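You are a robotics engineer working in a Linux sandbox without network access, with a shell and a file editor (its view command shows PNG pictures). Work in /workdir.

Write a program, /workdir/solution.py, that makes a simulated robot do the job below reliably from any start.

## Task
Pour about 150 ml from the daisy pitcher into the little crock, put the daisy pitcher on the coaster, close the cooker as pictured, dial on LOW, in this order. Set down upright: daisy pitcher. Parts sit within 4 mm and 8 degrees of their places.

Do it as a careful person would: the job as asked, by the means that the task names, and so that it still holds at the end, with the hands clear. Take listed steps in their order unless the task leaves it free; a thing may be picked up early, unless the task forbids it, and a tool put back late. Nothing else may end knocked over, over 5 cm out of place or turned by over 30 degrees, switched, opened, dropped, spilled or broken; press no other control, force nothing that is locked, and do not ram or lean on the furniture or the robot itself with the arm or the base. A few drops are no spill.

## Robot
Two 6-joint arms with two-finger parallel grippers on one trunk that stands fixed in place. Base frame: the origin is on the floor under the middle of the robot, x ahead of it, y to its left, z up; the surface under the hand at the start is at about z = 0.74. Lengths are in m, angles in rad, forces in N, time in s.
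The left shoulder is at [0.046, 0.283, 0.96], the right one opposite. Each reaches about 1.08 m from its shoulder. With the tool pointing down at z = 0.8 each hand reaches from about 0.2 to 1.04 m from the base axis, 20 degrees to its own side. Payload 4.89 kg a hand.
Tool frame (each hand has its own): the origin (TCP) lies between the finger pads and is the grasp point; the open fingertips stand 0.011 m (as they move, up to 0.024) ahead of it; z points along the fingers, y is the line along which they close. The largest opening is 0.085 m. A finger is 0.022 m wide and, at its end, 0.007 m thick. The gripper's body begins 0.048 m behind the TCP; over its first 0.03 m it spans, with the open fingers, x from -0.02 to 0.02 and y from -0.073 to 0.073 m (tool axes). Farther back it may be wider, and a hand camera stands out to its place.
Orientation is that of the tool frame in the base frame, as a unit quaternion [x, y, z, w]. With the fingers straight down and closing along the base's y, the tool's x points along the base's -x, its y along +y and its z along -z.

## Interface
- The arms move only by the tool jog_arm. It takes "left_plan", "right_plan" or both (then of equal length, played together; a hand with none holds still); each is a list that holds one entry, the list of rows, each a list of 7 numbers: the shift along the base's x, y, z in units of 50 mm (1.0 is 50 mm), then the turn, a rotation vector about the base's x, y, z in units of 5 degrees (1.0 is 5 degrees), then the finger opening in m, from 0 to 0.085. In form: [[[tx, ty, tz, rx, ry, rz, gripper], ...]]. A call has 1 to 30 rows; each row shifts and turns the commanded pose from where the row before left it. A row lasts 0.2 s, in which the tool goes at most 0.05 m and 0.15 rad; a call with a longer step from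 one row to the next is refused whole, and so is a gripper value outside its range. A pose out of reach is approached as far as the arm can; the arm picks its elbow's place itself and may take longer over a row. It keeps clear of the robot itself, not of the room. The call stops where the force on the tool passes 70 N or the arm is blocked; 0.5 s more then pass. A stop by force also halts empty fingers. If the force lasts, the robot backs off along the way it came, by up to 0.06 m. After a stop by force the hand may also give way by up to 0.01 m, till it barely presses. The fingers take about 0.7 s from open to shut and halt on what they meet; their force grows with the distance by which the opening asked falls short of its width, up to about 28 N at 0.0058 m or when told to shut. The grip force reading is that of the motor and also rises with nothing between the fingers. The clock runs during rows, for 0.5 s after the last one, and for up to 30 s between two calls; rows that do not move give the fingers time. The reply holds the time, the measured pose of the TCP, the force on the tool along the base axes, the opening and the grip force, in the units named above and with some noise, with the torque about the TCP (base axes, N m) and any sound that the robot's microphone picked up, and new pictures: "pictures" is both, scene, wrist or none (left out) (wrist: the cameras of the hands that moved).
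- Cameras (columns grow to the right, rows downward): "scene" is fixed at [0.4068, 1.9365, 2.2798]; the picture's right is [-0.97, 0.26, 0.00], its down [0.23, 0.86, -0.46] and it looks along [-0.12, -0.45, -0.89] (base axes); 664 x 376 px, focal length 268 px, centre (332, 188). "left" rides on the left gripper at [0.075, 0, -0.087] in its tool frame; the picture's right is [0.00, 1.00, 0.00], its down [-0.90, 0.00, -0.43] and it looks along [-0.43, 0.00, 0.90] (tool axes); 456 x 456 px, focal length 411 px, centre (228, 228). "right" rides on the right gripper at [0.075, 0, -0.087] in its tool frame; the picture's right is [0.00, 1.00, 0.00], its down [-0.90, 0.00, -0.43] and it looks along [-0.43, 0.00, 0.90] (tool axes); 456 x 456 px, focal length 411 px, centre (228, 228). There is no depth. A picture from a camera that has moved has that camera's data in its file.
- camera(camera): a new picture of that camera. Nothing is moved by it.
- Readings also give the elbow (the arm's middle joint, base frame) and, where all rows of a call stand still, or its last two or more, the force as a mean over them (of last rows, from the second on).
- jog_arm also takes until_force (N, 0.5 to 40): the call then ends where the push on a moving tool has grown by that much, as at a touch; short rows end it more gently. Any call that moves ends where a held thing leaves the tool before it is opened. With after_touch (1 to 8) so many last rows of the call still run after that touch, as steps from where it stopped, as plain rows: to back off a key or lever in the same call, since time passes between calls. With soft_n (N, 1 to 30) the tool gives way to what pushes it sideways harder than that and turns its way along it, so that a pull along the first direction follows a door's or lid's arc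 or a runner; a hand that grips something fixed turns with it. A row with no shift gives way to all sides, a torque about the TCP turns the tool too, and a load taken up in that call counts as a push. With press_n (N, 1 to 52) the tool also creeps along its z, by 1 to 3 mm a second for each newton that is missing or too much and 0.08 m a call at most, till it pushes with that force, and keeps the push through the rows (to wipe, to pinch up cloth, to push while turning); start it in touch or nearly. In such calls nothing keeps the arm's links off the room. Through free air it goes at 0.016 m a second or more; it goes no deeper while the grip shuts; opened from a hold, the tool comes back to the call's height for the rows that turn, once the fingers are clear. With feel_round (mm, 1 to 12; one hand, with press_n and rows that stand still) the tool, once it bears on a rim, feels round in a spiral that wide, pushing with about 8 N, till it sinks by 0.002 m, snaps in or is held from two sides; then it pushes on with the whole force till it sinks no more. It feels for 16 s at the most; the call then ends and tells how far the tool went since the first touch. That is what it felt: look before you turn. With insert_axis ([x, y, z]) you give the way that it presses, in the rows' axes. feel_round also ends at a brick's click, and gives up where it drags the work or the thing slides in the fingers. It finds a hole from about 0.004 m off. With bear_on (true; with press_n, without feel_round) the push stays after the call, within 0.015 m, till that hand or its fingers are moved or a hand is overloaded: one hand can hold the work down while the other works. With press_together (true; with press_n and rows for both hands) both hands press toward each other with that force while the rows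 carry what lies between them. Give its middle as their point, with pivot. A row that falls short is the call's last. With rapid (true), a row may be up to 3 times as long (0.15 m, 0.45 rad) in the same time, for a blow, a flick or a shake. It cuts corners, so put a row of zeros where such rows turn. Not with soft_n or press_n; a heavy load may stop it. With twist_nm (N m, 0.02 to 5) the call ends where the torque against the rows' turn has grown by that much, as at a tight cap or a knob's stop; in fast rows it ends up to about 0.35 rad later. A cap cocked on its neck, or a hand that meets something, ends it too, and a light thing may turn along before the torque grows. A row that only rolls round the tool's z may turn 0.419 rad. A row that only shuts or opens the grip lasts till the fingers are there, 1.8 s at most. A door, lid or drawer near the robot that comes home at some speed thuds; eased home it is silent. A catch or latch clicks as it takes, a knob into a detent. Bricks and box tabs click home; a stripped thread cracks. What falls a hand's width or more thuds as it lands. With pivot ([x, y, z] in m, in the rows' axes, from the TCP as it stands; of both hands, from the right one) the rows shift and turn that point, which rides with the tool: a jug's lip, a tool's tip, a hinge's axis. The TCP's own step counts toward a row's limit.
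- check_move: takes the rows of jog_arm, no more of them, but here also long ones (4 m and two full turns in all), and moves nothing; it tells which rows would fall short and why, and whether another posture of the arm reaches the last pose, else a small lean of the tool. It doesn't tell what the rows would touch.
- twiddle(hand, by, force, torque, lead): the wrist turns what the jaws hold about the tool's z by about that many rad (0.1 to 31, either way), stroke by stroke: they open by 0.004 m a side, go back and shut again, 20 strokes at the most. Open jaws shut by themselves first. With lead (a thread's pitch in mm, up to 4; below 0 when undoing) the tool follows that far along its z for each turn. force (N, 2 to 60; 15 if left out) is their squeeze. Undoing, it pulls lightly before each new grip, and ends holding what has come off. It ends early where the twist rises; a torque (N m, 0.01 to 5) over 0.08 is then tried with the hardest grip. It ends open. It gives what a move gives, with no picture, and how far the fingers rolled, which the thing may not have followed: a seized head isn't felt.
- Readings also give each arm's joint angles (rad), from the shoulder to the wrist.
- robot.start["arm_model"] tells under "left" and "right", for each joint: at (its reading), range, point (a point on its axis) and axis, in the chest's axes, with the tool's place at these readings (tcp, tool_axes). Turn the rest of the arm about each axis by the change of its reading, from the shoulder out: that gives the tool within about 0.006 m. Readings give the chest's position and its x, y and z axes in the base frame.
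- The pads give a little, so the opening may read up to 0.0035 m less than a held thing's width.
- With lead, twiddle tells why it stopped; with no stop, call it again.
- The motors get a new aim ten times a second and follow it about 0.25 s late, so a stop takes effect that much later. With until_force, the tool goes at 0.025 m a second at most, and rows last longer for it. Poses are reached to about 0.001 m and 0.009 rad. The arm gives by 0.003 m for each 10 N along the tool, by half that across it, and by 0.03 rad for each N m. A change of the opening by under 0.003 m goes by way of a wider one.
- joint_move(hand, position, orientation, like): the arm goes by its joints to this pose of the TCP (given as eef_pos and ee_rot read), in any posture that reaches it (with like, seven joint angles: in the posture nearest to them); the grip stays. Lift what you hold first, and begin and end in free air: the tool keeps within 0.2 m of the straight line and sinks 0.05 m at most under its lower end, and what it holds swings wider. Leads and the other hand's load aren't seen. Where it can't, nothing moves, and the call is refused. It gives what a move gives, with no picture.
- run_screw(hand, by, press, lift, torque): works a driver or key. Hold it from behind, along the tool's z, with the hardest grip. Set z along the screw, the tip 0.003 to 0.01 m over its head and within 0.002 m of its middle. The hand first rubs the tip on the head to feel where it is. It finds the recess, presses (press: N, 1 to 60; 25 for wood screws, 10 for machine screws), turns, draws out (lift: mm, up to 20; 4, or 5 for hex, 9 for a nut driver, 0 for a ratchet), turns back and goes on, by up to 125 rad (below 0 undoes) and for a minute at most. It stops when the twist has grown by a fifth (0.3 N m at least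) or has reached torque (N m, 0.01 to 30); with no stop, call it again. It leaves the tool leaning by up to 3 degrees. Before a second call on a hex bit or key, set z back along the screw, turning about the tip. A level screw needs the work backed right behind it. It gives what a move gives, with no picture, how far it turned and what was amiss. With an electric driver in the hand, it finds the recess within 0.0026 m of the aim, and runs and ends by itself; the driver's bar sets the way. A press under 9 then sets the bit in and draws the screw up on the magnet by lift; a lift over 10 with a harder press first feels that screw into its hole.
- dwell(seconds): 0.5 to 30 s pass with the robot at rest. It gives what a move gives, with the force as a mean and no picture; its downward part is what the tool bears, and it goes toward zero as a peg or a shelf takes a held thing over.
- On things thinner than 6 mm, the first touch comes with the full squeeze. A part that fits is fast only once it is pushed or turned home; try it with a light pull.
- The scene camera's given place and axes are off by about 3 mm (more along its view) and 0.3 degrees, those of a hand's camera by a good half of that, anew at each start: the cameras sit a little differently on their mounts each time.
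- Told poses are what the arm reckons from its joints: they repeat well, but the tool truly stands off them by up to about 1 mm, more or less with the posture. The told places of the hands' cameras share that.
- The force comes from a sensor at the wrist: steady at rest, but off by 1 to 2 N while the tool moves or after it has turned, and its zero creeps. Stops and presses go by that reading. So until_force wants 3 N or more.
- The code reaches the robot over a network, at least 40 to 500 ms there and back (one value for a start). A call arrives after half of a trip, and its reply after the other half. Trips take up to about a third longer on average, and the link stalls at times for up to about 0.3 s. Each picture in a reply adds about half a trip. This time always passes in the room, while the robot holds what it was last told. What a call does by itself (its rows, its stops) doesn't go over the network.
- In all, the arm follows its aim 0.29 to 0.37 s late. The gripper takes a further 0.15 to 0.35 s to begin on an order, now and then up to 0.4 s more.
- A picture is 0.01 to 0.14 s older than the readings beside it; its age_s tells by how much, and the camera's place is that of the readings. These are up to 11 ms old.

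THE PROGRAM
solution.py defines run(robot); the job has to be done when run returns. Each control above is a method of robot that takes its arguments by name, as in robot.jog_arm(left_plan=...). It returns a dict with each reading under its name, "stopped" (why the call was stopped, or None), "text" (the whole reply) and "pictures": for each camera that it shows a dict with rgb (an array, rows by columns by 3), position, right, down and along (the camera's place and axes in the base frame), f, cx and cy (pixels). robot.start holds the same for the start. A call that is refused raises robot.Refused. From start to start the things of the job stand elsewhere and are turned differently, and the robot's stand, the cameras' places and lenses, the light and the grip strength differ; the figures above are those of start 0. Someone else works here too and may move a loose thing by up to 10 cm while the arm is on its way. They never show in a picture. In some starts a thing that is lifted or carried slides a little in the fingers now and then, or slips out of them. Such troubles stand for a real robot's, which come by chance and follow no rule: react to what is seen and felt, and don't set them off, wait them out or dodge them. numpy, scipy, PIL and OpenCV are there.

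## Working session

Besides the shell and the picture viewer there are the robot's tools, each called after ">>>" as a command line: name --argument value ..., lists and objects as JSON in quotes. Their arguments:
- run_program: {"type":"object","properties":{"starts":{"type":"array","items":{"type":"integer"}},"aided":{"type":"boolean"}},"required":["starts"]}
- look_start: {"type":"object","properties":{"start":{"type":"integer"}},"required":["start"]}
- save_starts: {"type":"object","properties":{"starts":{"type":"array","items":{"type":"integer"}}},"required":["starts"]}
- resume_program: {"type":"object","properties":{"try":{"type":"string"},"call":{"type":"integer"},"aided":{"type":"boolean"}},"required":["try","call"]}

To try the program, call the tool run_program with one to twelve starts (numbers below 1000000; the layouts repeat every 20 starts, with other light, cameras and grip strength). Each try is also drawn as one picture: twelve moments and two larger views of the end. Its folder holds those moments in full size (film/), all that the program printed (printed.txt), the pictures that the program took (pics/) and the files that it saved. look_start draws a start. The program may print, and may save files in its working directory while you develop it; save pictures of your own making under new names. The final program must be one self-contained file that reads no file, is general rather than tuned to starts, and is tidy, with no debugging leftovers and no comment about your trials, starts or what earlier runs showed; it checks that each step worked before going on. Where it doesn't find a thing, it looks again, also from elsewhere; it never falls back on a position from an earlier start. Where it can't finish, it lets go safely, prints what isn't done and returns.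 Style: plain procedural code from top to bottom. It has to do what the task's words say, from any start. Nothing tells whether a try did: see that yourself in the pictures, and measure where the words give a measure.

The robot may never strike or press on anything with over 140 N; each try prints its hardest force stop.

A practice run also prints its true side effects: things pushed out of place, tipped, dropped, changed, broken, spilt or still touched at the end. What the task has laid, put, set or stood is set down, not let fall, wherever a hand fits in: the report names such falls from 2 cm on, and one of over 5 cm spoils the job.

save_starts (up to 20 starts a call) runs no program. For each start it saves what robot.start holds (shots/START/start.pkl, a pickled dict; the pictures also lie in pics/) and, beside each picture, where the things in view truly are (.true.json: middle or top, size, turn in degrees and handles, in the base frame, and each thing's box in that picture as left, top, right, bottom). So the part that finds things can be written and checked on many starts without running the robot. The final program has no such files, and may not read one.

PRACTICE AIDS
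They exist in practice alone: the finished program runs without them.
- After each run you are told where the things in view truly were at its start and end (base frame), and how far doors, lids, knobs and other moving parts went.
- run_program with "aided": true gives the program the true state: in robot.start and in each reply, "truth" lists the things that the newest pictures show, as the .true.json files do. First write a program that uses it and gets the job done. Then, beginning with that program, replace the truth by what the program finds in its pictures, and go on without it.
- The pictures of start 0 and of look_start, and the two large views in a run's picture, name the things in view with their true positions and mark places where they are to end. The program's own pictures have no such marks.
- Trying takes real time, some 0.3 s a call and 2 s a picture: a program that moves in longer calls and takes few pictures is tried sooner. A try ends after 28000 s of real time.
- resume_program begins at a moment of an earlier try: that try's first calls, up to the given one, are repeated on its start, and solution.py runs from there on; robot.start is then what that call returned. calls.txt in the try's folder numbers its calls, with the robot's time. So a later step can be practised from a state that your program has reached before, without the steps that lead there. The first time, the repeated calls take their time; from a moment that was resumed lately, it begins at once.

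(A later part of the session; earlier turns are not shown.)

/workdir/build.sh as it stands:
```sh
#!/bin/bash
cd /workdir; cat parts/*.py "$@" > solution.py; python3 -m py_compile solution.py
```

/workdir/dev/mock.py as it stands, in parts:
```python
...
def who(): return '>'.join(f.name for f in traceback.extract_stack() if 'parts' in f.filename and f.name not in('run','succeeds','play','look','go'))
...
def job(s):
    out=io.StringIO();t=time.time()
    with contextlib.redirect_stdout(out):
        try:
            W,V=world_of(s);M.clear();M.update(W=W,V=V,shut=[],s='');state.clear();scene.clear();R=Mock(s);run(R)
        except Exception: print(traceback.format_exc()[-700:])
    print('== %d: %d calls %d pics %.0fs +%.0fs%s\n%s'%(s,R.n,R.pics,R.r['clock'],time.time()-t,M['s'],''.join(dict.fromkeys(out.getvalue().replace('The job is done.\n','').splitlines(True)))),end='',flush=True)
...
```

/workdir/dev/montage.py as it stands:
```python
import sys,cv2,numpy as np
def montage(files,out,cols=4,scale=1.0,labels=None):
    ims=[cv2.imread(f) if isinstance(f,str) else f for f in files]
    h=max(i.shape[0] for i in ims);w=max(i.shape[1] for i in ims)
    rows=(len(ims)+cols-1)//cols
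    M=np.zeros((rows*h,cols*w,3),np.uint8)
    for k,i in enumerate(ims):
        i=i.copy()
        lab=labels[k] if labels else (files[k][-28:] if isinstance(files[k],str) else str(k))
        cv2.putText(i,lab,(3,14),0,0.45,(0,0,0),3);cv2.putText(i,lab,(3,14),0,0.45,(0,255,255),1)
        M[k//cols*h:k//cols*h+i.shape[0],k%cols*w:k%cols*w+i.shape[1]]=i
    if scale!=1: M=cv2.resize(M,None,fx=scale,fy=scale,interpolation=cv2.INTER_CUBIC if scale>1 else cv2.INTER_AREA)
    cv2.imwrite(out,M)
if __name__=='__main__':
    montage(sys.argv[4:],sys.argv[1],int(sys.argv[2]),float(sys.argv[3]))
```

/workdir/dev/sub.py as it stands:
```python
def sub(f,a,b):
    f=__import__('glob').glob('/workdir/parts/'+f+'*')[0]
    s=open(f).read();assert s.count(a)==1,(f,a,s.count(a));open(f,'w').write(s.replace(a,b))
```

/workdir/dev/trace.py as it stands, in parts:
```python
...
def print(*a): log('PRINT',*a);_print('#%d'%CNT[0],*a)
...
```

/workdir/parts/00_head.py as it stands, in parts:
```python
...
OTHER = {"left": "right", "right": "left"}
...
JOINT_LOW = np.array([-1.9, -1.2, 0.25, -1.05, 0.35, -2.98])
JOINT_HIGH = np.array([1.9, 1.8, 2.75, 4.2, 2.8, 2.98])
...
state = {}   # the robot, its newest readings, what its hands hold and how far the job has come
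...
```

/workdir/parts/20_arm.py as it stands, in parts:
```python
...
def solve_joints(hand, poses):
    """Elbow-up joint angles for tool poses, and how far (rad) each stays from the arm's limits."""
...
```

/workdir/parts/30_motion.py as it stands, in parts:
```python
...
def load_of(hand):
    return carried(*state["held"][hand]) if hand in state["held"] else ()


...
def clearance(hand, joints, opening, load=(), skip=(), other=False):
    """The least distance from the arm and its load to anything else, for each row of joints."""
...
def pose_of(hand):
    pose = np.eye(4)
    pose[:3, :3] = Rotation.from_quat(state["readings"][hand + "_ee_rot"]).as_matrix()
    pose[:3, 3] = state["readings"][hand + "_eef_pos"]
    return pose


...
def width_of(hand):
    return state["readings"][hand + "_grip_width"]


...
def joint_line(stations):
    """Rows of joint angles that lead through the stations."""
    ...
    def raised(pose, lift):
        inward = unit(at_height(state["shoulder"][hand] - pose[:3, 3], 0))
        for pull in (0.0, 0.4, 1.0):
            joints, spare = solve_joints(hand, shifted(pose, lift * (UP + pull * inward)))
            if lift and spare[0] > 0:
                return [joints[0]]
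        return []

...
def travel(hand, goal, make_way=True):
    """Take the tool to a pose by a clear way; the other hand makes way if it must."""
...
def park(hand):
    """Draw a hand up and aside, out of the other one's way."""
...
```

```bash
cd /workdir && cat parts/60_pour.py parts/70_close.py parts/90_run.py
```

```text
# ---------------------------------------------------------------- pouring

def held_at_tilt(tilt):
    """The ml that stay in the pitcher when it is tipped this far toward its spout."""
    x = np.linspace(-PITCHER_BORE, PITCHER_BORE, 400)
    depth = np.clip(PITCHER_DEPTH - (PITCHER_BORE - x) * np.tan(np.radians(tilt)), 0, None)
    return 1e6 * np.sum(2 * np.sqrt(np.abs(PITCHER_BORE ** 2 - x ** 2)) * depth) * (x[1] - x[0])


def tilt_keeping(ml):
    ml = np.clip(ml, held_at_tilt(89.0) + 0.01, held_at_tilt(0.0) - 0.01)
    return brentq(lambda tilt: held_at_tilt(tilt) - ml, 0.0, 89.0)


def milk_in(view, pitcher):
    """The ml in the upright pitcher, from where the white milk meets its cream wall."""
    depths = np.arange(0.008, PITCHER_DEPTH, 0.0005)
    poses = np.array([standing(apply(pitcher, [0, 0, -depth])) for depth in depths])
    shore = ring(PITCHER_BORE, 0.0, LIGHT / 4 + GREY / 2, 72)
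    values, seen = contrasts(view, shore, poses, 2.0)
    points = apply(np.linalg.inv(pitcher), poses[:, None, :3, 3] + shore[:, :3])
    camera = apply(np.linalg.inv(pitcher), eye(view))
    at_rim = points + (camera - points) * points[..., 2:] / (points[..., 2:] - camera[2])
    seen &= np.linalg.norm(at_rim, axis=-1) < PITCHER_BORE - 0.0018
    merit = (values * seen).sum(1) / np.maximum(seen.sum(1), 20)
    if merit.max() < 0.15:
        raise Trouble("the level in the pitcher can't be seen")
    return 1e6 * np.pi * PITCHER_BORE ** 2 * (PITCHER_DEPTH - depths[np.argmax(merit)])


def pouring_pose(toward, tilt):
    """The pitcher tipped toward a bearing, its lip over the crock and its belly clear of the rim."""
    a = np.radians(max(tilt, 1.0))
    height = CROCK_TOP + 0.026 + min(PITCHER_HEIGHT * np.cos(a), 0.05 / np.tan(a))
    lip = at_height(scene["cooker"][:3, 3], height) - 0.012 * heading(toward)
    return turned(standing(lip - SPOUT_OUT * heading(toward), toward), heading(toward + 90), tilt, lip)


def carrying_pose(below, spout):
    return standing(at_height(below[:3, 3], CROCK_TOP + PITCHER_HEIGHT + 0.035), spout)


def upright_way(hand, in_hand, a, b, step=0.03, turn=0.12):
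    """Tool poses that carry the upright pitcher from a to b, turning it the way the wrist allows."""
    short = wrap(facing(b) - facing(a))
    shift = b[:3, 3] - a[:3, 3]
    first = standing(a[:3, 3], facing(a)) @ np.linalg.inv(in_hand)
    for spin in (short, short - np.copysign(360, short)):
        count = int(1.5 * max(np.linalg.norm(shift) / step, np.radians(abs(spin)) / turn)) + 2
        parts = [t * t * (3 - 2 * t) for t in np.linspace(0, 1, count)]
        way = [shifted(turned(first, UP, t * spin, a[:3, 3]), t * shift) for t in parts]
        if np.abs(np.diff(solve_joints(hand, way)[0], axis=0)).max() < 1.3:
            break
    return way


def carrying_strain(hand, in_hand, a, b):
    return strain(hand, upright_way(hand, in_hand, a, b, 0.1, 0.5), 2 * PITCHER_RADIUS,
                  carried("pitcher", in_hand), ("pitcher", "handle"))


def best_turn(start, cost):
    """(cost, bearing) of the bearing near `start` that costs least; the cost is inf if none works."""
    choice = cheapest([(abs(turn) / 150, start + turn) for turn in np.arange(-180.0, 180.0, 20.0)], cost)
    return (np.inf, start) if choice is None else (cost(*choice) + abs(choice[0] - start) / 150, choice[0])


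def plan_pour(hand, in_hand, start):
    """The best (cost, bearing) for pouring with this grip, from the carrying pose `start`."""
    def cost(toward):
        tipping = [pouring_pose(toward, tilt) @ np.linalg.inv(in_hand) for tilt in (0, 25, 45, 60, 72, 86)]
        total = strain(hand, tipping, 2 * PITCHER_RADIUS, carried("pitcher", in_hand), ("pitcher", "handle"))
        if np.isfinite(total):
            total += carrying_strain(hand, in_hand, start, carrying_pose(scene["cooker"], toward))
        return total

    return best_turn(facing(start), cost)


def standing_strain(hand, in_hand, start, pose):
    """How awkward it is to carry the pitcher from `start` to stand at `pose`, and to draw back from it."""
    down = pose @ np.linalg.inv(in_hand)
    total = strain(hand, [down, backed(down, 0.07)], WIDE_OPEN, skip=("pitcher", "handle"))
    if np.isfinite(total):
        over = carrying_pose(pose, facing(pose))
        total += carrying_strain(hand, in_hand, start, over) + carrying_strain(hand, in_hand, over, shifted(pose, 0.04 * UP))
    return total


def on_coaster(spout):
    return standing(scene["coaster"][:3, 3] + PITCHER_HEIGHT * UP, spout)


def plan_standing(hand, in_hand, start):
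    return best_turn(facing(start), lambda spout: standing_strain(hand, in_hand, start, on_coaster(spout)))


def neck_grip(side, lean):
    """The tool round the pitcher's neck, its camera `side` degrees from the spout."""
    return tool_pose(-0.028 * UP, side, lean)


def neck_strain(hand, grip):
    tool = scene["pitcher"] @ grip
    way = [backed(tool, back) for back in (0.09, 0.06, 0.03, 0.0)] + [shifted(tool, 0.15 * UP)]
    return strain(hand, way, 0.08, skip=("pitcher",))


def plan_pouring_grip():
    """(hand, grip) that serves for pouring, seeing the level and setting down; None if there is none."""
    def cost(hand, grip):
        total, in_hand = neck_strain(hand, grip), np.linalg.inv(grip)
        if np.isfinite(total):
            pouring, toward = plan_pour(hand, in_hand, carrying_pose(scene["pitcher"], facing(scene["pitcher"])))
            total += pouring
            if np.isfinite(total):
                total += plan_standing(hand, in_hand, carrying_pose(scene["cooker"], toward))[0]
        return total

    return cheapest([(abs(side) / 10 + abs(lean - 28) / 8, hand, neck_grip(side, lean))
                     for hand, side, lean in itertools.product(HANDS, (0.0, -12.0, 12.0, -24.0, 24.0), (20, 28, 36))], cost)


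def plan_shift():
    """(hand, grip, pose): how to stand the pitcher on a free spot where it can be gripped for pouring."""
    pitcher = scene["pitcher"]
    start = carrying_pose(pitcher, facing(pitcher))
    grips = [(hand, neck_grip(side, lean)) for hand, side, lean
             in itertools.product(HANDS, np.arange(0.0, 360.0, 15.0), range(-60, 61, 10))]
    grips = [(neck_strain(hand, grip) + abs(grip[0, 1]) - grip[2, 0], hand, grip) for hand, grip in grips]
    grips = sorted((option for option in grips if np.isfinite(option[0])), key=lambda option: option[0])[:12]
    options = []
    for place in [at_height(pitcher[:3, 3], TABLE)] + free_spots(pitcher[:3, 3]):
        for shoulder, turn in itertools.product(state["shoulder"].values(), (0.0, -40.0, 40.0, -80.0, 80.0)):
            cost = 8 * level_gap(place, pitcher[:3, 3]) + 10 * abs(level_gap(place, shoulder) - 0.7) + abs(turn) / 60
            options.append((cost, standing(place + PITCHER_HEIGHT * UP, bearing(place - shoulder) + turn)))
    for _, pose in sorted(options, key=lambda option: option[0]):
        choice = cheapest(grips, lambda hand, grip: standing_strain(hand, np.linalg.inv(grip), start, pose))
        if choice is not None:
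            scene["pitcher"] = pose
            serves = plan_pouring_grip() is not None
            scene["pitcher"] = pitcher
            if serves:
                return *choice, pose
    raise Trouble("the pitcher can't be reached")


def lift_pitcher(hand, grip):
    take("pitcher", hand, grip, WIDE_OPEN, 2 * PITCHER_RADIUS, -0.09 * (scene["pitcher"] @ grip)[:3, 2])
    raise_pitcher(hand)


def raise_pitcher(hand):
    pitcher = held_pose(hand)
    go(hand, tool_for(hand, carrying_pose(pitcher, facing(pitcher))), 0.02)


def carry_pitcher(hand, below, spout):
    park(OTHER[hand])
    play(hand, upright_way(hand, state["held"][hand][1], held_pose(hand), carrying_pose(below, spout)))


def stand_pitcher(hand, pose):
    carry_pitcher(hand, pose, facing(pose))
    go(hand, tool_for(hand, shifted(pose, 0.03 * UP)), 0.025)
    check_hold(hand, [look(hand)], RIM)
    lower(hand, pose)
    release(hand, 0.08)


def milk_in_hand(hand):
    view = look(hand)
    check_hold(hand, [view], RIM)
    return milk_in(view, held_pose(hand))


def tip_pitcher(hand, toward, brink, final):
    """Tip the pitcher over the crock to the brink of pouring, check the hold, tip on to `final` and back."""
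    def swing(tilts, rest=0):
        play(hand, [tool_for(hand, pouring_pose(toward, tilt)) for tilt in tilts], rest)

    go(hand, tool_for(hand, pouring_pose(toward, 0)))
    swing(np.linspace(0, brink, int(brink / 4) + 2)[1:])
    check_hold(hand, [look(hand)], RIM)
    flowing = np.linspace(brink, final, int((final - brink) / 2) + 2)[1:]
    swing(flowing, rest=14)
    swing(np.linspace(final, 0, 16)[1:], rest=6)


def pour():
    find("pitcher")
    choice = plan_pouring_grip()
    if choice is None:
        hand, grip, pose = plan_shift()
        lift_pitcher(hand, grip)
        stand_pitcher(hand, pose)
        find("pitcher")
        choice = plan_pouring_grip()
    if choice is None:
        raise Trouble("the pitcher can't be gripped for pouring")
    hand, grip = choice
    lift_pitcher(hand, grip)
    for watched in (False, True):
        cost, toward = plan_pour(hand, state["held"][hand][1], held_pose(hand))
        if np.isinf(cost):
            raise Trouble("the crock can't be reached")
        carry_pitcher(hand, pouring_pose(toward, 0), toward)
        if not watched:
            watch(OTHER[hand], "cooker")
    milk = milk_in_hand(hand)
    keep = max(state.setdefault("milk at first", milk) - POUR_ML, 0.0)
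    tilt = tilt_keeping(keep + 2)
    for _ in range(4):
        if milk < keep + 10:
            raise_pitcher(hand)
            return
        tip_pitcher(hand, toward, max(tilt_keeping(milk) - 15, 10.0), min(tilt, 92.0))
        milk = milk_in_hand(hand)
        tilt += tilt_keeping(keep) - tilt_keeping(milk)
    raise Trouble("too little milk came out")


def put_pitcher_on_coaster():
    if not state["held"]:
        find("pitcher")
        if level_gap(scene["pitcher"][:3, 3], scene["coaster"][:3, 3]) < 0.015:
            return
        choice = plan_pouring_grip() or plan_shift()[:2]
        lift_pitcher(*choice)
    hand, = state["held"]
    for watched in (False, True):
        cost, spout = plan_standing(hand, state["held"][hand][1], held_pose(hand))
        if np.isinf(cost):
            raise Trouble("the coaster can't be reached")
        if not watched:
            carry_pitcher(hand, scene["coaster"], spout)
            watch(OTHER[hand], "coaster", 0.42)
    stand_pitcher(hand, on_coaster(spout))
    if not confirm([look(hand)], "pitcher") or level_gap(scene["pitcher"][:3, 3], scene["coaster"][:3, 3]) > 0.015:
        raise Trouble("the pitcher doesn't stand on the coaster")


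# ---------------------------------------------------------------- closing the cooker

def seat(height, toward=0.0):
    return standing(at_height(scene["cooker"][:3, 3], height), toward)


def is_seated(name, height, within):
    pose = scene[name]
    return (level_gap(pose[:3, 3], scene["cooker"][:3, 3]) < within and abs(pose[2, 3] - height) < 0.005
            and angle_between(pose[:3, 2], UP) < 5)


def awkwardness(hand, pose):
    """A small cost for reaching far and for a wrist that is rolled far round."""
    return 3 * level_gap(pose[:3, 3], state["shoulder"][hand]) + 0.25 * abs(solve_joints(hand, pose)[0][0, 5])


def lay_on_crock(name, height, grips, opening, width, own):
    """Take the seal or the lid by one of the (cost, grip) options and lay it on the crock."""
    pose = scene[name]

    def cost(hand, grip, toward):
        here, there = pose @ grip, seat(height + 0.01, toward) @ grip
        return (strain(hand, [here, shifted(here, 0.14 * UP)], opening, skip=own)
                + strain(hand, [there, shifted(there, 0.05 * UP)], opening, skip=own))

    choice = cheapest([(extra + awkwardness(hand, pose @ grip) + abs(turn) / 100, hand, grip, facing(pose) + turn)
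                       for hand, (extra, grip), turn in itertools.product(HANDS, grips, (0, -40, 40, -80, 80))], cost)
    if choice is None:
        raise Trouble(f"the {name} can't be reached")
    hand, grip, toward = choice
    take(name, hand, grip, opening, width, 0.07 * UP)
    go(hand, tool_for(hand, standing(at_height(pose[:3, 3], height + 0.045), facing(pose))))
    travel(hand, tool_for(hand, seat(height + 0.045, toward)))
    aside = watch(OTHER[hand], "cooker")
    check_hold(hand, [look(hand), aside], OUTLINES[name])
    if level_gap(held_pose(hand)[:3, 3], scene["cooker"][:3, 3]) > 0.02:
        reach(hand, tool_for(hand, seat(height + 0.045, toward)), 0.0)
    lower(hand, seat(height, toward), above=0.014)
    state["covered"] = True
    release(hand)
    return hand


def fit_part(name, height, within, *how):
    """Lay a part on the crock, and again if need be, until a look from above shows it in its place."""
    find(name)
    for _ in range(3):
        if not is_seated(name, height, within):
            confirm([find(name, [lay_on_crock(name, height, *how)])], "cooker")
    if not is_seated(name, height, within):
        raise Trouble(f"the {name} doesn't sit in its place")


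def fit_seal():
    band = SEAL_OUTER - SEAL_INNER
    grips = [(0.0, tool_pose((SEAL_INNER + band / 2) * heading(around), around + side, 0.0, fingertip(band) - 0.0055))
             for around, side in itertools.product(np.arange(0.0, 360.0, 20.0), (-90, 90))]
    fit_part("seal", SEAL_SEATED, 0.0028, grips, 0.03, band, ("seal", "cooker", "table", "board"))


def fit_lid():
    grips = [(abs(lean) / 30, tool_pose(-0.009 * UP, side, lean, fingertip(2 * KNOB_RADIUS) - 0.009))
             for side, lean in itertools.product(np.arange(0.0, 360.0, 30.0), (0, -20, 20))]
    fit_part("lid", KNOB_SEATED, 0.0035, grips, 0.06, 2 * KNOB_RADIUS, ("lid", "knob"))


def inspect_cooker(hands=HANDS):
    """Look at the lidded cooker from above: note where it stands and how far its clips are open."""
    before = scene["lid"]
    view = find("lid", hands)
    scene["cooker"] = shifted(scene["cooker"], at_height(difference(before, scene["lid"])[0], 0))
    scene["seal"] = seat(SEAL_SEATED)
    turn, _ = best_of([view], scene["cooker"], np.arange(-40.0, 40.0), lambda turn: placed(standing(np.zeros(3), turn), PANEL))
    scene["cooker"] = scene["cooker"] @ standing(np.zeros(3), turn)
    for side in state["clips"]:
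        state["clips"][side], _ = best_of([view], scene["cooker"], [*range(-3, 51), CLIP_OPEN],
                                          lambda angle: clip_outline(side, angle))
    if not confirm([view], "cooker"):
        raise Trouble("the cooker isn't under its lid")
    return view


def clip_strokes(side, lean, count, flip):
    """For each of `count` strokes, the tool poses that swing a gripped clip on toward shut."""
    strokes, marks = [], np.linspace(state["clips"][side], -3.0, count + 1)
    out = facing(scene["cooker"]) + side
    for first, last in zip(marks, marks[1:]):
        clip = scene["cooker"] @ clip_pose(side, first)
        grip = tool_pose(apply(clip, [0.001, 0, 0.045]), out + flip, -lean if flip else lean, fingertip(CLIP_WIDTH) - 0.008)
        swings = np.linspace(0, last - first, int((first - last) / 5) + 2)
        strokes.append([turned(grip, clip[:3, 1], swing, clip[:3, 3]) for swing in swings])
    return strokes


def shut_clip(side):
    def cost(hand, *how):
        strokes = clip_strokes(side, *how)
        poses = [backed(strokes[0][0], 0.06), *itertools.chain(*strokes), backed(strokes[-1][-1], 0.05)]
        return strain(hand, poses, 0.04, skip=("clips", "lid", "seal"))

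    options = [(abs(lean + (state["clips"][side] + 3) / count / 2) / 30 + count / 2 + flip / 180
                + 3 * level_gap(apply(scene["cooker"], 0.1 * heading(side)), state["shoulder"][hand]), hand, lean, count, flip)
               for hand, lean, count, flip in itertools.product(HANDS, range(-45, 21, 5), (1, 2, 3), (0, 180))
               if lean + (state["clips"][side] + 3) / count < 42]
    choice = cheapest(options, cost)
    if choice is None:
        raise Trouble("a clip can't be reached")
    hand, strokes = choice[0], clip_strokes(side, *choice[1:])
    reach(hand, backed(strokes[0][0], 0.06), 0.04)
    support([look(hand)], clip_outline(side, state["clips"][side]), scene["cooker"])
    for stroke in strokes:
        go(hand, stroke[0])
        settle(hand, stroke[0], within=0.001)
        set_grip(hand, CLIP_WIDTH - 0.004)
        play(hand, stroke[1:])
        set_grip(hand, 0.04)
    go(hand, backed(pose_of(hand), 0.05))


def shut_clips():
    for _ in range(5):
        inspect_cooker()
        side = max(state["clips"], key=state["clips"].get)
        if state["clips"][side] < 4:
            return
        shut_clip(side)
    raise Trouble("a clip won't shut")


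def in_knob(toward):
    """The thermometer at home in the lid's knob."""
    return frame(at_height(scene["lid"][:3, 3], KNOB_SEATED + HEAD_THICKNESS / 2), heading(toward), -UP)


def plan_insertion(hand, grip):
    """The best (cost, bearing) for standing the thermometer in the knob with this grip."""
    def cost(toward):
        home = in_knob(toward) @ grip
        return strain(hand, [shifted(home, 0.14 * UP), home, backed(home, 0.05)], 0.055, skip=("knob", "thermometer"))

    return best_turn(bearing(state["shoulder"][hand] - scene["lid"][:3, 3]), cost)


def way_out():
    """Shifts that lift the lying thermometer clear, first away from the cooker if it lies close by."""
    points = apply(scene["thermometer"], np.linspace(0 * PROBE_TIP, PROBE_TIP, 8)) - scene["cooker"][:3, 3]
    nearest = min((at_height(point, 0) for point in points), key=np.linalg.norm)
    aside = max(0.0, 0.125 - np.linalg.norm(nearest)) * unit(nearest)
    return [0.015 * UP + 0.4 * aside, 0.025 * UP + aside, 0.15 * UP + aside]


def locate_thermometer():
    """Find the thermometer, and its height and slope by a second look from one side."""
    first = find("thermometer")
    pose = scene.pop("thermometer")
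    across = unit(np.cross(pose[:3, 0], eye(first) - pose[:3, 3]))
    second = look_at(HANDS, points_of("thermometer", pose), 0.24, 60.0, lambda way: 20 * max(0.0, 0.45 - abs(way @ across)))
    views = [uncluttered(view, TABLE + 0.03) for view in (first, second)]
    scene["thermometer"] = refine(views, OUTLINES["thermometer"], pose, (0.002, 0.002, 0.005, 0, 4, 1.5), blur=8.0, rounds=24)


def lifting_strain(hand, grip, opening):
    tool = scene["thermometer"] @ grip
    poses = [backed(tool, 0.08), backed(tool, 0.03), tool] + [shifted(tool, shift) for shift in way_out()]
    return strain(hand, poses, opening, skip=("thermometer", "table", "board"))


def lift_thermometer(hand, grip, opening, width):
    shifts = way_out()
    take("thermometer", hand, grip, opening, width, -0.08 * (scene["thermometer"] @ grip)[:3, 2])
    start = pose_of(hand)
    for shift in shifts:
        go(hand, shifted(start, shift))


def plan_head_grip():
    """(hand, grip) across the thermometer's head that also serves to stand it in the knob; None if there is none."""
    def cost(hand, grip):
        total = lifting_strain(hand, grip, 0.046)
        return total + plan_insertion(hand, grip)[0] if np.isfinite(total) else total

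    pose, options = scene["thermometer"], []
    for hand, flip, lean in itertools.product(HANDS, (0, 180), range(-20, 46, 5)):
        tool = tool_pose(pose[:3, 3], facing(pose) + flip, -lean if flip else lean, fingertip(2 * HEAD_RADIUS) - 0.008)
        options.append((abs(lean - 30) / 30 + flip / 90 + 2 * level_gap(pose[:3, 3], state["shoulder"][hand]),
                        hand, np.linalg.inv(pose) @ tool))
    return cheapest(options, cost)


def lay_thermometer_free():
    """Take the head by its two faces, and lay the thermometer where it can be gripped across the head."""
    pose = scene["thermometer"]
    grips = [(hand, tool_pose(np.zeros(3), side, lean, fingertip(HEAD_THICKNESS) + 0.006))
             for hand, side, lean in itertools.product(HANDS, (90.0, -90.0), range(-50, 51, 10))]
    grips = [(lifting_strain(hand, grip, 0.03) + grip[2, 2], hand, grip) for hand, grip in grips]
    for place, turn in itertools.product(free_spots(pose[:3, 3]), (0.0, -60.0, 60.0, -120.0, 120.0)):
        along = facing(pose) + turn
        there = standing(place - 0.05 * heading(along) + HEAD_RADIUS * UP, along) @ LYING
        choice = cheapest(grips, lambda hand, grip: strain(
            hand, [there @ grip, shifted(there @ grip, 0.08 * UP)], 0.03, skip=("thermometer", "table")))
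        scene["thermometer"] = there
        serves = choice is not None and plan_head_grip() is not None
        scene["thermometer"] = pose
        if serves:
            hand, grip = choice
            lift_thermometer(hand, grip, 0.03, HEAD_THICKNESS)
            travel(hand, tool_for(hand, shifted(there, 0.08 * UP)))
            lower(hand, there, above=0.015)
            release(hand)
            return


def thermometer_is_home():
    """Whether a look from above shows the thermometer's face right on top of the knob."""
    view = look_at(HANDS, scene["lid"][:3, 3] + 0.03 * UP, 0.19)
    face = ring(HEAD_RADIUS, 0.0, LIGHT / 2 + UNLIKE)
    home = standing(at_height(scene["lid"][:3, 3], KNOB_SEATED + HEAD_THICKNESS))
    pose = refine([view], face, home, (0.002, 0.002, 0.004, 0, 0, 0))
    return support([view], face, pose) > SURE and np.abs(difference(home, pose)[0]).max() < 0.006


def fit_thermometer():
    if "thermometer" in scene and scene["thermometer"][2, 3] > CROCK_TOP and thermometer_is_home():
        return
    locate_thermometer()
    if plan_head_grip() is None:
        lay_thermometer_free()
        locate_thermometer()
    choice = plan_head_grip()
    if choice is None:
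        raise Trouble("the thermometer can't be reached")
    hand, grip = choice
    lift_thermometer(hand, grip, 0.046, 2 * HEAD_RADIUS)
    toward = plan_insertion(hand, grip)[1]
    length = PROBE_TIP[0] - HEAD_THICKNESS / 2
    travel(hand, tool_for(hand, shifted(in_knob(toward), (length + 0.025) * UP)))
    for _ in range(3):
        sideways = pose_of(hand)[:3, 1]
        aside = look_at([OTHER[hand]], scene["lid"][:3, 3] + 0.035 * UP, 0.26, 35.0, lambda way: 10 * (1 - abs(way @ sideways)))
        if not confirm([aside], "lid"):
            raise Trouble("the lid is no longer where it was")
        check_hold(hand, [look(hand), aside], PROBE)
        short = lower(hand, in_knob(toward), PROBE_TIP, length + 0.012)
        if short < 0.005:
            state["let go at"] = 0.055
            release(hand, 0.05)
            break
        go(hand, shifted(pose_of(hand), (length + 0.025 - short) * UP))
    if state["held"] or not thermometer_is_home():
        raise Trouble("the thermometer isn't in the knob")


def dial_angle(view):
    """How far the dial's pointer is turned clockwise from OFF."""
    angle, merit = best_of([view], scene["cooker"], np.arange(-10.0, 190.0), lambda angle: placed(standing(DIAL, -angle), POINTER))
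    if merit < LIKELY:
        raise Trouble("the dial's pointer can't be seen")
    return angle


def dial_push(angle, flip, gap=0.0):
    """The tool with a corner of its nearly shut fingers against the dial's bar, when that stands at `angle`."""
    corner = DIAL + 0.0125 * heading(-angle) + (0.005 + gap) * heading(90.0 - angle)
    return scene["cooker"] @ tool_pose(corner + (0.011, 0.011, -0.007), flip, 0.0, fingertip(0.008))


def look_at_dial(hand):
    dial = apply(scene["cooker"], DIAL)
    view = look_at([hand], dial + 0.01 * UP, 0.22)
    pose = refine([view], PANEL, scene["cooker"], (0.003, 0.003, 0, 0, 0, 0.5), standing(dial), 6.0)
    if support([view], PANEL, pose) < SURE:
        inspect_cooker()
        raise Trouble("the dial is no longer where it was")
    scene["cooker"] = pose
    return dial_angle(view)


def turn_dial():
    """Push the dial's bar round with the fingertips, as there is no room to turn the hand beside the cooker."""
    def cost(hand, flip):
        poses = [shifted(dial_push(0.0, flip), 0.1 * UP), dial_push(0.0, flip), dial_push(DIAL_LOW, flip)]
        return strain(hand, poses, 0.008, skip=("dial", "panel"))

    choice = cheapest([(awkwardness(hand, dial_push(0.0, flip)) + flip / 90, hand, flip)
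                       for hand, flip in itertools.product(HANDS, (0.0, 180.0))], cost)
    if choice is None:
        raise Trouble("the dial can't be reached")
    hand, flip = choice
    aim = DIAL_LOW
    angle = look_at_dial(hand)
    for _ in range(3):
        if angle > DIAL_LOW - 5:
            break
        reach(hand, shifted(dial_push(angle, flip, 0.005), 0.06 * UP), 0.008)
        go(hand, dial_push(angle, flip, 0.005), 0.005, until_force=6)
        play(hand, [dial_push(between, flip) for between in np.linspace(angle, aim, 14)])
        go(hand, dial_push(aim, flip, 0.004))
        go(hand, shifted(pose_of(hand), 0.1 * UP))
        angle = look_at_dial(hand)
        aim += min(DIAL_LOW - angle, 10.0)
    if abs(angle - DIAL_LOW) > 7:
        raise Trouble(f"the dial stands at {angle:.0f} degrees")


# ---------------------------------------------------------------- the job

STEPS = [("find the things", survey),
         ("pour 150 ml into the crock", pour),
         ("put the pitcher on the coaster", put_pitcher_on_coaster),
         ("lay the seal on the crock", fit_seal),
         ("put the lid on", fit_lid),
         ("shut the clips", shut_clips),
         ("stand the thermometer in the lid", fit_thermometer),
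         ("turn the dial to LOW", turn_dial)]


def begin(robot):
    start = robot.start
    chest = np.array(start["chest position"])
    state.update({"robot": robot, "readings": start, "held": {}, "lost": {}, "covered": False,
                  "clips": {90.0: CLIP_OPEN, -90.0: CLIP_OPEN},
                  "opening": {hand: WIDE_OPEN for hand in HANDS},
                  "shoulder": {hand: chest + start["arm_model"][hand]["point"][0] for hand in HANDS},
                  "mount": {hand: MOUNT for hand in HANDS},
                  "finger pictures": {hand: [start] for hand in HANDS}})
    for hand in HANDS:
        calibrate(hand, [start])
    state["overviews"] = [view_of(start, hand) for hand in HANDS]


def put_back():
    """Set down what a hand holds where it was taken from."""
    for hand, (name, _) in list(state["held"].items()):
        home = state["taken from"]
        if name == "pitcher":
            raise_pitcher(hand)
            stand_pitcher(hand, home)
        else:
            go(hand, shifted(pose_of(hand), 0.03 * UP))
            reach(hand, tool_for(hand, shifted(home, 0.14 * UP)), 0.0)
            lower(hand, home, above=0.12)
            release(hand)


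def succeeds(step, tries):
    """Do a step, beginning afresh with empty hands after any trouble."""
    for attempt in range(tries):
        try:
            if attempt:
                put_back()
            step()
            return True
        except (Trouble, state["robot"].Refused) as trouble:
            print(f"Trouble: {trouble}.")
    return False


def run(robot):
    begin(robot)
    left = list(STEPS)
    while left and succeeds(left[0][1], 5):
        left.pop(0)
    succeeds(put_back, 2)
    for hand in sorted(HANDS, key=lambda hand: pose_of(hand)[2, 3]):
        succeeds(lambda: park(hand), 1)
    print("Not done: " + "; ".join(words for words, _ in left) + "." if left else "The job is done.")
```

```bash
cd /workdir && cat dev/mock.py dev/trace.py dev/env.py dev/sub.py; ls runs
```

```text
exec(open('/workdir/dev/env.py').read())
import traceback,io,contextlib
from multiprocessing import Pool
cv2.setNumThreads(1)
TH={}
for x in pickle.load(open('/workdir/view/stest_thermometer.pkl','rb')):
    if x[2]=='thermometer' and x[4]<.015 and x[3]>TH.get(x[0]%20,(0,))[0]: TH[x[0]%20]=(x[3],x[6])
def who(): return '>'.join(f.name for f in traceback.extract_stack() if 'parts' in f.filename and f.name not in('run','succeeds','play','look','go'))
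M={}
def world_of(s):
    ends=[f for f in sorted(glob.glob('/workdir/runs/01[4-9]*/end.pkl')+glob.glob('/workdir/runs/0[2-9]*/end.pkl')) if int(f.split('start')[1].split('/')[0])%20==s]
    for e in ends:
        D=next(data(e.split('/')[-2]+'/../'+e.split('/')[-2]))[1]
        S=[d['scene'] for d in D if len(d['scene'])>=9 or 'thermometer' in d['scene'] and 'pitcher' in d['scene']]+[pickle.load(open(e,'rb'))['scene']]
        if 'pitcher' in S[0] and 'thermometer' in S[0]:
            W=S[0];V=[restore(d) for d in D if 'overview' in d['label']];break
    else:
        T=util.truth(s);T.update(util.truth(100+s));W=tposes(T);V=[];W['thermometer']=TH[s][1] if s in TH else W.get('thermometer');W.pop('board',0)
        if 'leaflet' not in W: W['leaflet']=standing(at_height(apply(W['cooker'],[-.29,.08,0]),TABLE),facing(W['cooker']))
        W['wall']=standing(W['leaflet'][:3,3]-.25*W['cooker'][:3,0],facing(W['cooker']))
        if 'lid' not in W: W['lid']=standing(at_height(W['seal'][:3,3]+.17*W['cooker'][:3,0],.8))
        if W['thermometer'] is None: W['thermometer']=standing(at_height(apply(W['cooker'],[-.15,.1,0]),.757),90)@LYING
    if 'board' not in W or abs(wrap(facing(W['board'])-facing(W['cooker'])))>30: f=facing(W['cooker']);W['board']=standing(at_height(W['seal'][:3,3],.795)-.115*heading(f+23.2),f)
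    return dict(W),V
class Mock:
    class Refused(Exception): pass
    def __init__(s,n):
        s.start=pickle.load(open(f'/workdir/shots/{n}/start.pkl','rb'));s.r={k:v for k,v in s.start.items() if k!='pictures'};s.n=0;s.pics=0
    def jog_arm(s,pictures=None,until_force=None,**k):
        (key,(rows,)),=k.items();h=key[:-5];r=s.r=dict(s.r,stopped=None);s.n+=1
        P=np.eye(4);P[:3,:3]=Rotation.from_quat(r[h+'_ee_rot']).as_matrix();P[:3,3]=r[h+'_eef_pos'];Ps=[P]
        assert 0<len(rows)<=30
        for row in rows:
            P=shifted(P,np.array(row[:3])*.05);P[:3,:3]=Rotation.from_rotvec(np.radians(5*np.array(row[3:6]))).as_matrix()@P[:3,:3];Ps.append(P)
        if until_force and h in state['held'] and 'lower' in who():
            z=M['z'];r['stopped']='force' if P[2,3]<z else None;Ps=[shifted(p,max(0,z-p[2,3])*UP) for p in Ps];P=Ps[-1]
        q,sp=solve_joints(h,Ps)
        if sp.min()<-.02: print('  LIMIT',h,who(),'%.2f'%sp.min(),q[sp.argmin()].round(2))
        if np.abs(np.diff(q,axis=0)).max()>.4: print('  JUMP',h,who())
        w=rows[-1][6]
        if 'take' in who() and w==0 or h in state['held']: w=M['width']
        old=dict(scene);scene.update({k:v for k,v in M['W'].items() if k not in scene and k not in [n for n,_ in state['held'].values()]})
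        skip=[] if 'travel' in who() or 'pitcher' in who() and 'take' not in who() and 'lower' not in who() and 'release' not in who() and 'raise' not in who() else [n for n,_ in solids() if n not in('leaflet','wall','trunk')]
        c=clearance(h,q,w,load_of(h),skip,other=True);scene.clear();scene.update(old)
        if c.min()<0: print('  HIT',h,who(),'%.3f'%c.min())
        r.update({h+'_eef_pos':P[:3,3],h+'_ee_rot':Rotation.from_matrix(P[:3,:3]).as_quat(),h+'_grip_width':w,h+'_joint angles':np.insert(q[-1],2,0),'clock':r['clock']+.9+.2*len(rows)})
        if pictures:
            s.pics+=1;c=P@MOUNT;r=dict(r,pictures={h:dict(rgb=np.full((456,456,3),(200,140,80),np.uint8),along=c[:3,2],right=c[:3,0],f=411,cx=228,cy=228)})
        return r
def frac(v,o,p):
    X=apply(p,o[:,:3]);far=[h for h in HANDS if np.linalg.norm(pose_of(h)[:3,3]-v['tool'][:3,3])>.001]
    return (contrasts(v,o,p[None],2)[1][0]&~(screened(eye(v),X,far[0]) if len(far)==1 else np.zeros(len(X),bool))).mean()
_take,_release,_bare=take,release,bare_table
def take(name,hand,grip,opening,width,way): M['width']=width;_take(name,hand,grip,opening,width,way);M['s']+=' %s:%s%.0f'%(name[:4],hand[0],angle_between(pose_of(hand)[:3,2],-UP))
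def release(hand,back=.06): n=state['held'][hand][0];_release(hand,back);M['W'][n]=scene[n]
_lower=lower
def lower(h,p,*a,**k): M['z']=tool_for(h,p)[2,3];return _lower(h,p,*a,**k)
def sight(v,name): return .9*frac(v,outline_of(name),M['W'][name]),M['W'][name]
def refine(v,o,p,*a,**k): return p
def calibrate(*a): pass
def support(vs,o,p):
    held=state['held']
    if 'check_hold' in who(): state['held']={}
    f=[frac(v,o,p) for v in vs];state['held']=held
    if f[-1]<.5: print('  seen',np.round(f,2),who())
    return .9 if sum(f)>.2 else 0
def find_leaflet(): scene.update(leaflet=M['W']['leaflet'],wall=M['W']['wall'])
def find_board(v): scene['board']=M['W']['board']
def milk_in(v,p): M['m']=M.get('m',0)+1;return 180 if M['m']==1 else 30
def best_of(v,p,vals,f):
    if 'dial' in who(): M['d']=M.get('d',-90)+90;support(v,f(0),p);return M['d'],.9
    if vals[0]==-40: support(v,f(0),p);return 0,.9
    side=90. if f(0)[0,1]>0 else -90.;a=0 if side in M['shut'] else 70;support(v,f(a),p);return a,.9
_shut=shut_clip
def shut_clip(side): _shut(side);M['shut'].append(side)
def bare_table(place):
    o=state['overviews'];state['overviews']=M['V']+o[:2];r=_bare(place);state['overviews']=o;return r
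def job(s):
    out=io.StringIO();t=time.time()
    with contextlib.redirect_stdout(out):
        try:
            W,V=world_of(s);M.clear();M.update(W=W,V=V,shut=[],s='');state.clear();scene.clear();R=Mock(s);run(R)
        except Exception: print(traceback.format_exc()[-700:])
    print('== %d: %d calls %d pics %.0fs +%.0fs%s\n%s'%(s,R.n,R.pics,R.r['clock'],time.time()-t,M['s'],''.join(dict.fromkeys(out.getvalue().replace('The job is done.\n','').splitlines(True)))),end='',flush=True)
if __name__=='__main__':
    with Pool(2) as P: P.map(job,eval(sys.argv[1]),1)


# ---- dev only
import time,pickle,sys,traceback,copy
TR={};LOG=[];SHOTS=[];CNT=[0]
np.set_printoptions(precision=4,suppress=True,linewidth=200)
def log(*a):
    LOG.append('#%d %.0f '%(CNT[0],state['readings']['clock'] if 'readings' in state else 0)+' '.join(str(x) for x in a))
def _who():
    return '>'.join(f.name for f in traceback.extract_stack() if f.name in globals() and f.name not in('run','_run','succeeds','_who','_note','play','log','look','go'))
def _mm(v): return np.round(1000*np.asarray(v),1)
_N={'cooker':('little crock',None),'pitcher':('daisy pitcher',(-.0175,0,-.06)),'coaster':('coaster',None),'seal':('lid seal',(0,0,-.004)),'lid':('little cooker lid',(0,0,-.025)),'thermometer':('dial thermometer',(.053,0,0))}
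def _err(name,pose):
    n,o=_N[name];t=TR.get(n)
    if not t: return ''
    c=np.array(t.get('centre',t.get('top')));e=apply(pose,o or (0,0,0))-c
    return 'err %s%s tilt %.1f/%s'%(_mm(e if o else e[:2]),'' if t['n']==CNT[0] else '(old)',angle_between(pose[:3,2],UP),t.get('tilt',0))
def _snap():
    return dict(scene=dict(scene),state=copy.deepcopy({k:v for k,v in state.items() if k not in('robot','readings','overviews','finger pictures')}),truth=dict(TR),n=CNT[0])
def _note(r):
    for t in r.get('truth') or []:
        if t['name']=='coaster' and 'top' not in t: continue
        t=dict(t,n=CNT[0]);o=TR.get(t['name']);TR[t['name']]=t
        c=lambda t:np.array(t.get('centre',t.get('top',[0,0,0])))
        if o and np.linalg.norm(c(o)-c(t))>.0025 and not any(_N[n][0]==t['name'] for n,_ in state.get('held',{}).values()): log('MOVED',t['name'],_mm(c(t)-c(o)),'since #%d'%o['n'],c(t),t.get('yaw'),t.get('tilt',''))
    for h,p in (r.get('pictures') or {}).items():
        if h!='scene': SHOTS.append(dict(_snap(),label=_who(),hand=h,pic=dict(p,rgb=cv2.imencode('.png',np.asarray(p['rgb']))[1]),readings={k:v for k,v in r.items() if k not in('pictures','truth')}))
def _wrap(robot):
    class W:
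        start=robot.start; Refused=robot.Refused
        def __getattr__(s,n):
            def g(**k):
                r=getattr(robot,n)(**k);CNT[0]+=1
                if n=='jog_arm':
                    h='left' if 'left_plan' in k else 'right'
                    extra=[l[:110] for l in r['text'].split('\n') if l.strip() and not l.startswith(('left','right','chest','clock','truth','pictures'))]
                    LOG.append('  .%d %.1f %s%d %s F%s w%.4f %.0f %s %s'%(CNT[0],r['clock'],h[0],len(k[h+'_plan'][0]),r[h+'_eef_pos'],r[h+'_force'],r[h+'_grip_width'],r[h+'_finger_force'],_who(),extra or ''))
                _note(r)
                return r
            return g
    _note(robot.start)
    return W()
def _hook(name,say):
    f=globals()[name]
    def g(*a,**k):
        before=_snap();t=time.process_time()
        r=f(*a,**k)
        try:
            s=say(r,before,*a,**k)
            if s is not None: log(name,s,'(%.1fs)'%(time.process_time()-t))
        except Exception as e: log('hook',name,repr(e))
        return r
    globals()[name]=g
_hook('sight',lambda r,b,v,n:'%s %.2f %s %s'%(n,r[0],r[1][:3,3],_err(n,r[1])))
_hook('confirm',lambda r,b,v,n,*a:'%s %s sup %.2f d%s %s'%(n,r,support(v,outline_of(n),scene[n]),_mm((scene[n]-b['scene'][n])[:3,3]),_err(n,scene[n])))
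def _ch(r,b,h,v,o,*a):
    n=state['held'][h][0];d=difference(b['state']['held'][h][1],state['held'][h][1])
    return '%s sup %s d%s r%s %s'%(n,[round(float(support([x],o,held_pose(h))),2) for x in v],_mm(d[0]),np.round(np.degrees(d[1]),1),_err(n,held_pose(h)))
_hook('check_hold',_ch)
_hook('milk_in',lambda r,b,*a:'%.0f'%r)
_hook('tip_pitcher',lambda r,b,*a:str(a))
_hook('lower',lambda r,b,*a,**k:'short %.1f'%(1000*r))
_hook('best_of',lambda r,b,*a:'%s %.2f'%r)
_hook('locate_thermometer',lambda r,b:'%s %s'%(scene['thermometer'][:3,3],_err('thermometer',scene['thermometer'])))
_hook('thermometer_is_home',lambda r,b:r)
_hook('find_leaflet',lambda r,b:'%s %.0f sup %.2f true %s'%(scene['leaflet'][:3,3],facing(scene['leaflet']),support(state['overviews'],LEAFLET,scene['leaflet']),{k:v for k,v in TR.get('slow cooker leaflet',{}).items() if k in('centre','yaw')}))
_hook('find_board',lambda r,b,v:'%s %.0f'%(scene['board'][:3,3],facing(scene['board'])) if 'board' in scene else 'NONE')
for _n in('plan_pouring_grip','plan_shift','plan_head_grip'): _hook(_n,lambda r,b:'None' if r is None else '%s z%s'%(r[0],r[1][:3,2]))
_print=print
def print(*a): log('PRINT',*a);_print('#%d'%CNT[0],*a)
_run=run
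def run(robot):
    try: _run(_wrap(robot))
    except Exception: print(traceback.format_exc()[-900:])
    finally:
        open('log.txt','w').write('\n'.join(LOG)+'\n');pickle.dump(SHOTS,open('data.pkl','wb'));pickle.dump(_snap(),open('end.pkl','wb'))
import sys,glob,json,time,pickle;sys.path.insert(0,'/workdir/dev')
import util
from montage import montage
for f in sorted(glob.glob('/workdir/parts/*.py')): exec(compile(open(f).read(),f,'exec'))
np.set_printoptions(precision=4,suppress=True,linewidth=200)
def start(s):
    class R: start=pickle.load(open(f'/workdir/shots/{s}/start.pkl','rb'))
    state.clear();begin(R);scene.clear();return R.start
def data(pat='012'):
    for f in sorted(glob.glob(f'/workdir/runs/{pat}*/data.pkl')):
        D=pickle.load(open(f,'rb'))
        for d in D:
            if d['pic']['rgb'].ndim<3: d['pic']['rgb']=cv2.imdecode(d['pic']['rgb'],1)
        yield f.split('/')[-2],D
def restore(d):
    if 'readings' not in state: start(0)
    scene.clear();scene.update(d['scene']);state.update(__import__('copy').deepcopy(d['state']));state['readings']=reply(d);return view_of(reply(d),d['hand'])
def bgr(d,g=1): return (255*(d['pic']['rgb'][:,:,::-1]/255.)**g).astype(np.uint8)
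def reply(d): return dict(d['readings'],pictures={d['hand']:d['pic']})
def draw(view,items,scale=1,gain=150):
    im=np.clip(view['colours'][...,2::-1]*np.array([.5,.75,1.1])*gain,0,255);im=(im*(.6+.4*view['colours'][...,3:])).astype(np.uint8)
    im=cv2.resize(im,None,fx=scale,fy=scale,interpolation=cv2.INTER_CUBIC)
    for o,p in items:
        c,seen=contrasts(view,o,p[None],2.0)
        X=apply(p,o[:,:3]);X=X+o[:,6:7]*unit(np.cross(X-eye(view),o[:,3:6]@p[:3,:3].T))
        for q,v,s in zip(project(view,X),c[0],seen[0]):
            if np.abs(q).max()<2000: cv2.circle(im,tuple(int(x) for x in (q+.5)*scale),1,(255,0,0) if not s else (0,255,0) if v>.5 else (0,255,255) if v>.2 else (255,0,255),-1)
    return im
def cal(D):
    start(0)
    for h in HANDS: calibrate(h,[reply(d) for d in D if d['hand']==h][:2])
def tposes(T):
    g=lambda n:np.array(T[n].get('centre',T[n].get('top')));Y=lambda n:T[n]['yaw'];o={}
    if 'little crock' in T:o['cooker']=frame(at_height(g('little crock'),CROCK_TOP),UP,heading(Y('little crock')-90))
    if 'daisy pitcher' in T:y=Y('daisy pitcher');o['pitcher']=frame(g('daisy pitcher')+.06*UP+.0175*heading(y),UP,heading(y))
    if 'coaster' in T:o['coaster']=shifted(np.eye(4),at_height(g('coaster'),COASTER_TOP))
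    if 'little cooker lid' in T:o['lid']=shifted(np.eye(4),g('little cooker lid')+.025*UP)
    if 'lid seal' in T:o['seal']=shifted(np.eye(4),g('lid seal')+.004*UP)
    if 'dial thermometer' in T:
        t=T['dial thermometer'];a=heading(t['yaw']-90)*np.sin(np.radians(t.get('tilt',0)))+UP*np.cos(np.radians(t.get('tilt',0)))
        y=heading(t['yaw']+180.);o['thermometer']=frame(g('dial thermometer')+a*.053,np.cross(-a,y),-a)
    if 'slow cooker leaflet' in T:o['leaflet']=frame(at_height(g("slow cooker leaflet"),TABLE)+.095*heading(Y("slow cooker leaflet")-90),UP,heading(Y('slow cooker leaflet')-90))
    if 'drying board' in T:o['board']=frame(at_height(g('drying board'),.795),UP,heading(Y('drying board')-90))
    return o
def rect(v,P,z,ur,vr,res=.25,grid=10,ax=(0,1,2)):
    c=v['camera'];p=dict(position=c[:3,3],right=c[:3,0],down=c[:3,1],along=c[:3,2],f=v['f'],cx=228,cy=228,rgb=np.clip(v['colours'][...,:3]*[200,140,80],0,255).astype(np.uint8))
    return util.rect(p,P[:3,3]+z*P[:3,ax[2]],P[:3,ax[0]],P[:3,ax[1]],ur,vr,res,grid,.7)
def tile(ims,path='/workdir/view/a.png',W=1800):
    rows=[[]]
    for i in ims:
        if sum(j.shape[1] for j in rows[-1])+i.shape[1]>W: rows.append([])
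        rows[-1].append(i)
    rows=[np.hstack([np.pad(i,((0,max(j.shape[0] for j in r)-i.shape[0]),(0,0),(0,0))) for i in r]) for r in rows]
    w=max(r.shape[1] for r in rows);cv2.imwrite(path,np.vstack([np.pad(r,((0,0),(0,w-r.shape[1]),(0,0))) for r in rows]))
def fake(f,w=.0852):
    p=util.load(f);h='left' if 'left' in f else 'right'
    t=frame(np.array(p['position']),p['along'],np.array(p['right']))@np.linalg.inv(MOUNT)
    return {'pictures':{h:p},h+'_eef_pos':t[:3,3],h+'_grip_width':w},h
def sub(f,a,b):
    f=__import__('glob').glob('/workdir/parts/'+f+'*')[0]
    s=open(f).read();assert s.count(a)==1,(f,a,s.count(a));open(f,'w').write(s.replace(a,b))
002_start3
003_start3
004_start3
005_start3
006_start3
007_start1
008_start1
009_start1
010_start1
011_start20
011_start26
011_start35
011_start37
012_start20
012_start21
012_start22
012_start26
012_start32
012_start37
014_start40
014_start41
014_start42
014_start43
014_start44
014_start45
014_start46
014_start50
014_start52
014_start55
014_start57
014_start58
```

```bash
cd /workdir && export OMP_NUM_THREADS=1 OPENBLAS_NUM_THREADS=1 && cat > /tmp/dbg.py <<'E'
import sys
src=open('/workdir/dev/mock.py').read().split("if __name__")[0]
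exec(src)
_fr=free_route
def free_route(hand,goal):
    r=_fr(hand,goal)
    if r is None and 'dial' in who():
        ends,spare=solve_joints(hand,[pose_of(hand),goal])
        print('NONE',who(),ends.round(2).tolist(),spare.round(2),[clearance(hand,ends,w,load_of(hand),other=o).round(3) for o in (0,1) for w in (width_of(hand),.085)],pose_of(hand)[:3,3],goal[:3,3])
    return r
for s in eval(sys.argv[1]): job(s)
E
python3 /tmp/dbg.py "[5,11]"
```

```text
== 5: 150 calls 39 pics 404s +17s pitc:l28 seal:r1 lid:r9 ther:r5
NONE turn_dial>look_at_dial>look_at>travel [[0.51, 0.44, 1.55, 2.38, 1.78, -2.68], [0.45, 0.37, 1.97, 2.74, 1.76, -2.73]] [0.3  0.25] [array([0.09 , 0.042]), array([0.09 , 0.042]), array([ 0.041, -0.039]), array([ 0.041, -0.039])] [ 0.6517 -0.0046  1.0052] [0.5798 0.0677 0.9052]
NONE turn_dial>look_at_dial>look_at>travel>park>travel [[0.7, 0.89, 1.79, 3.93, 2.35, 0.23], [-0.64, -0.35, 1.65, 1.31, 1.57, -0.38]] [0.27 0.85] [array([0.031, 0.09 ]), array([0.035, 0.09 ]), array([0.031, 0.09 ]), array([0.035, 0.09 ])] [0.6189 0.0023 0.9166] [ 0.4076 -0.5132  1.2203]
Trouble: there is no clear way for the right hand.
Not done: turn the dial to LOW.
== 11: 145 calls 39 pics 366s +13s pitc:l28 seal:r0 lid:r0 ther:r5
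NONE turn_dial>look_at_dial>look_at>travel [[0.51, 0.44, 1.55, 2.38, 1.78, -2.68], [0.45, 0.37, 1.97, 2.74, 1.76, -2.73]] [0.3  0.25] [array([0.09 , 0.042]), array([0.09 , 0.042]), array([ 0.041, -0.039]), array([ 0.041, -0.039])] [ 0.6518 -0.004   1.0052] [0.5796 0.0681 0.9052]
NONE turn_dial>look_at_dial>look_at>travel>park>travel [[0.7, 0.89, 1.79, 3.93, 2.35, 0.23], [-0.64, -0.35, 1.65, 1.31, 1.57, -0.38]] [0.27 0.85] [array([0.031, 0.09 ]), array([0.035, 0.09 ]), array([0.031, 0.09 ]), array([0.035, 0.09 ])] [0.619  0.0029 0.9166] [ 0.408  -0.5132  1.2201]
Trouble: there is no clear way for the right hand.
Not done: turn the dial to LOW.
```

```bash
cd /workdir && export OMP_NUM_THREADS=1 OPENBLAS_NUM_THREADS=1 && cat > /tmp/e.py <<'E'
import sys;sys.path.insert(0,'/workdir/dev')
from sub import sub
sub('30','''    for wanted, middle, (rise, drop) in itertools.product((0.035, 0.012), ([], [tucked]), lifts):
        route = joint_line([ends[0]] + raised(start, rise) + middle + raised(goal, drop) + [ends[1]])
''','''    plain = [raised(start, rise) + middle + raised(goal, drop) for middle in ([], [tucked]) for rise, drop in lifts]
    chance = np.random.default_rng(0)
    roundabout = [list(np.clip(ends + chance.normal(0, wide, (2, 6)), JOINT_LOW, JOINT_HIGH)) for wide in np.linspace(0.1, 0.5, 100)]
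    for wanted, stations in [*itertools.product((0.035, 0.012), plain), *itertools.product((0.025,), roundabout)]:
        route = joint_line([ends[0], *stations, ends[1]])
''')
sub('30','''def travel(hand, goal, make_way=True):
    """Take the tool to a pose by a clear way; the other hand makes way if it must."""
    route = free_route(hand, goal)
    if route is None and make_way and OTHER[hand] not in state["held"]:
        park(OTHER[hand])
''','''def travel(hand, goal, turns=2):
    """Take the tool to a pose by a clear way. The hands make way for each other, by so many turns at most."""
    route = free_route(hand, goal)
    if route is None and turns and OTHER[hand] not in state["held"]:
        park(OTHER[hand], turns - 1)
''')
sub('30','def park(hand):','def park(hand, turns=1):')
sub('30','make_way=False)','turns)')
E
python3 /tmp/e.py && python3 dev/mock.py "[5,6,11,12,15,17]"
```

```text
== 5: 166 calls 41 pics 462s +14s pitc:l28 seal:r1 lid:r9 ther:r5
== 6: 206 calls 47 pics 550s +19s pitc:l0 pitc:l28 seal:r1 lid:l0 ther:r41 ther:r0
== 11: 159 calls 41 pics 417s +12s pitc:l28 seal:r0 lid:r0 ther:r5
== 12: 172 calls 41 pics 467s +12s pitc:l28 seal:r0 lid:r0 ther:r15
== 15: 196 calls 44 pics 533s +13s pitc:r50 pitc:l28 seal:r1 lid:r0 ther:r10
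== 17: 177 calls 44 pics 441s +14s pitc:l28 seal:r0 lid:r0 ther:r41 ther:r10
```

```bash
cd /workdir && ./build.sh dev/trace.py
```

```text
(no output)
```

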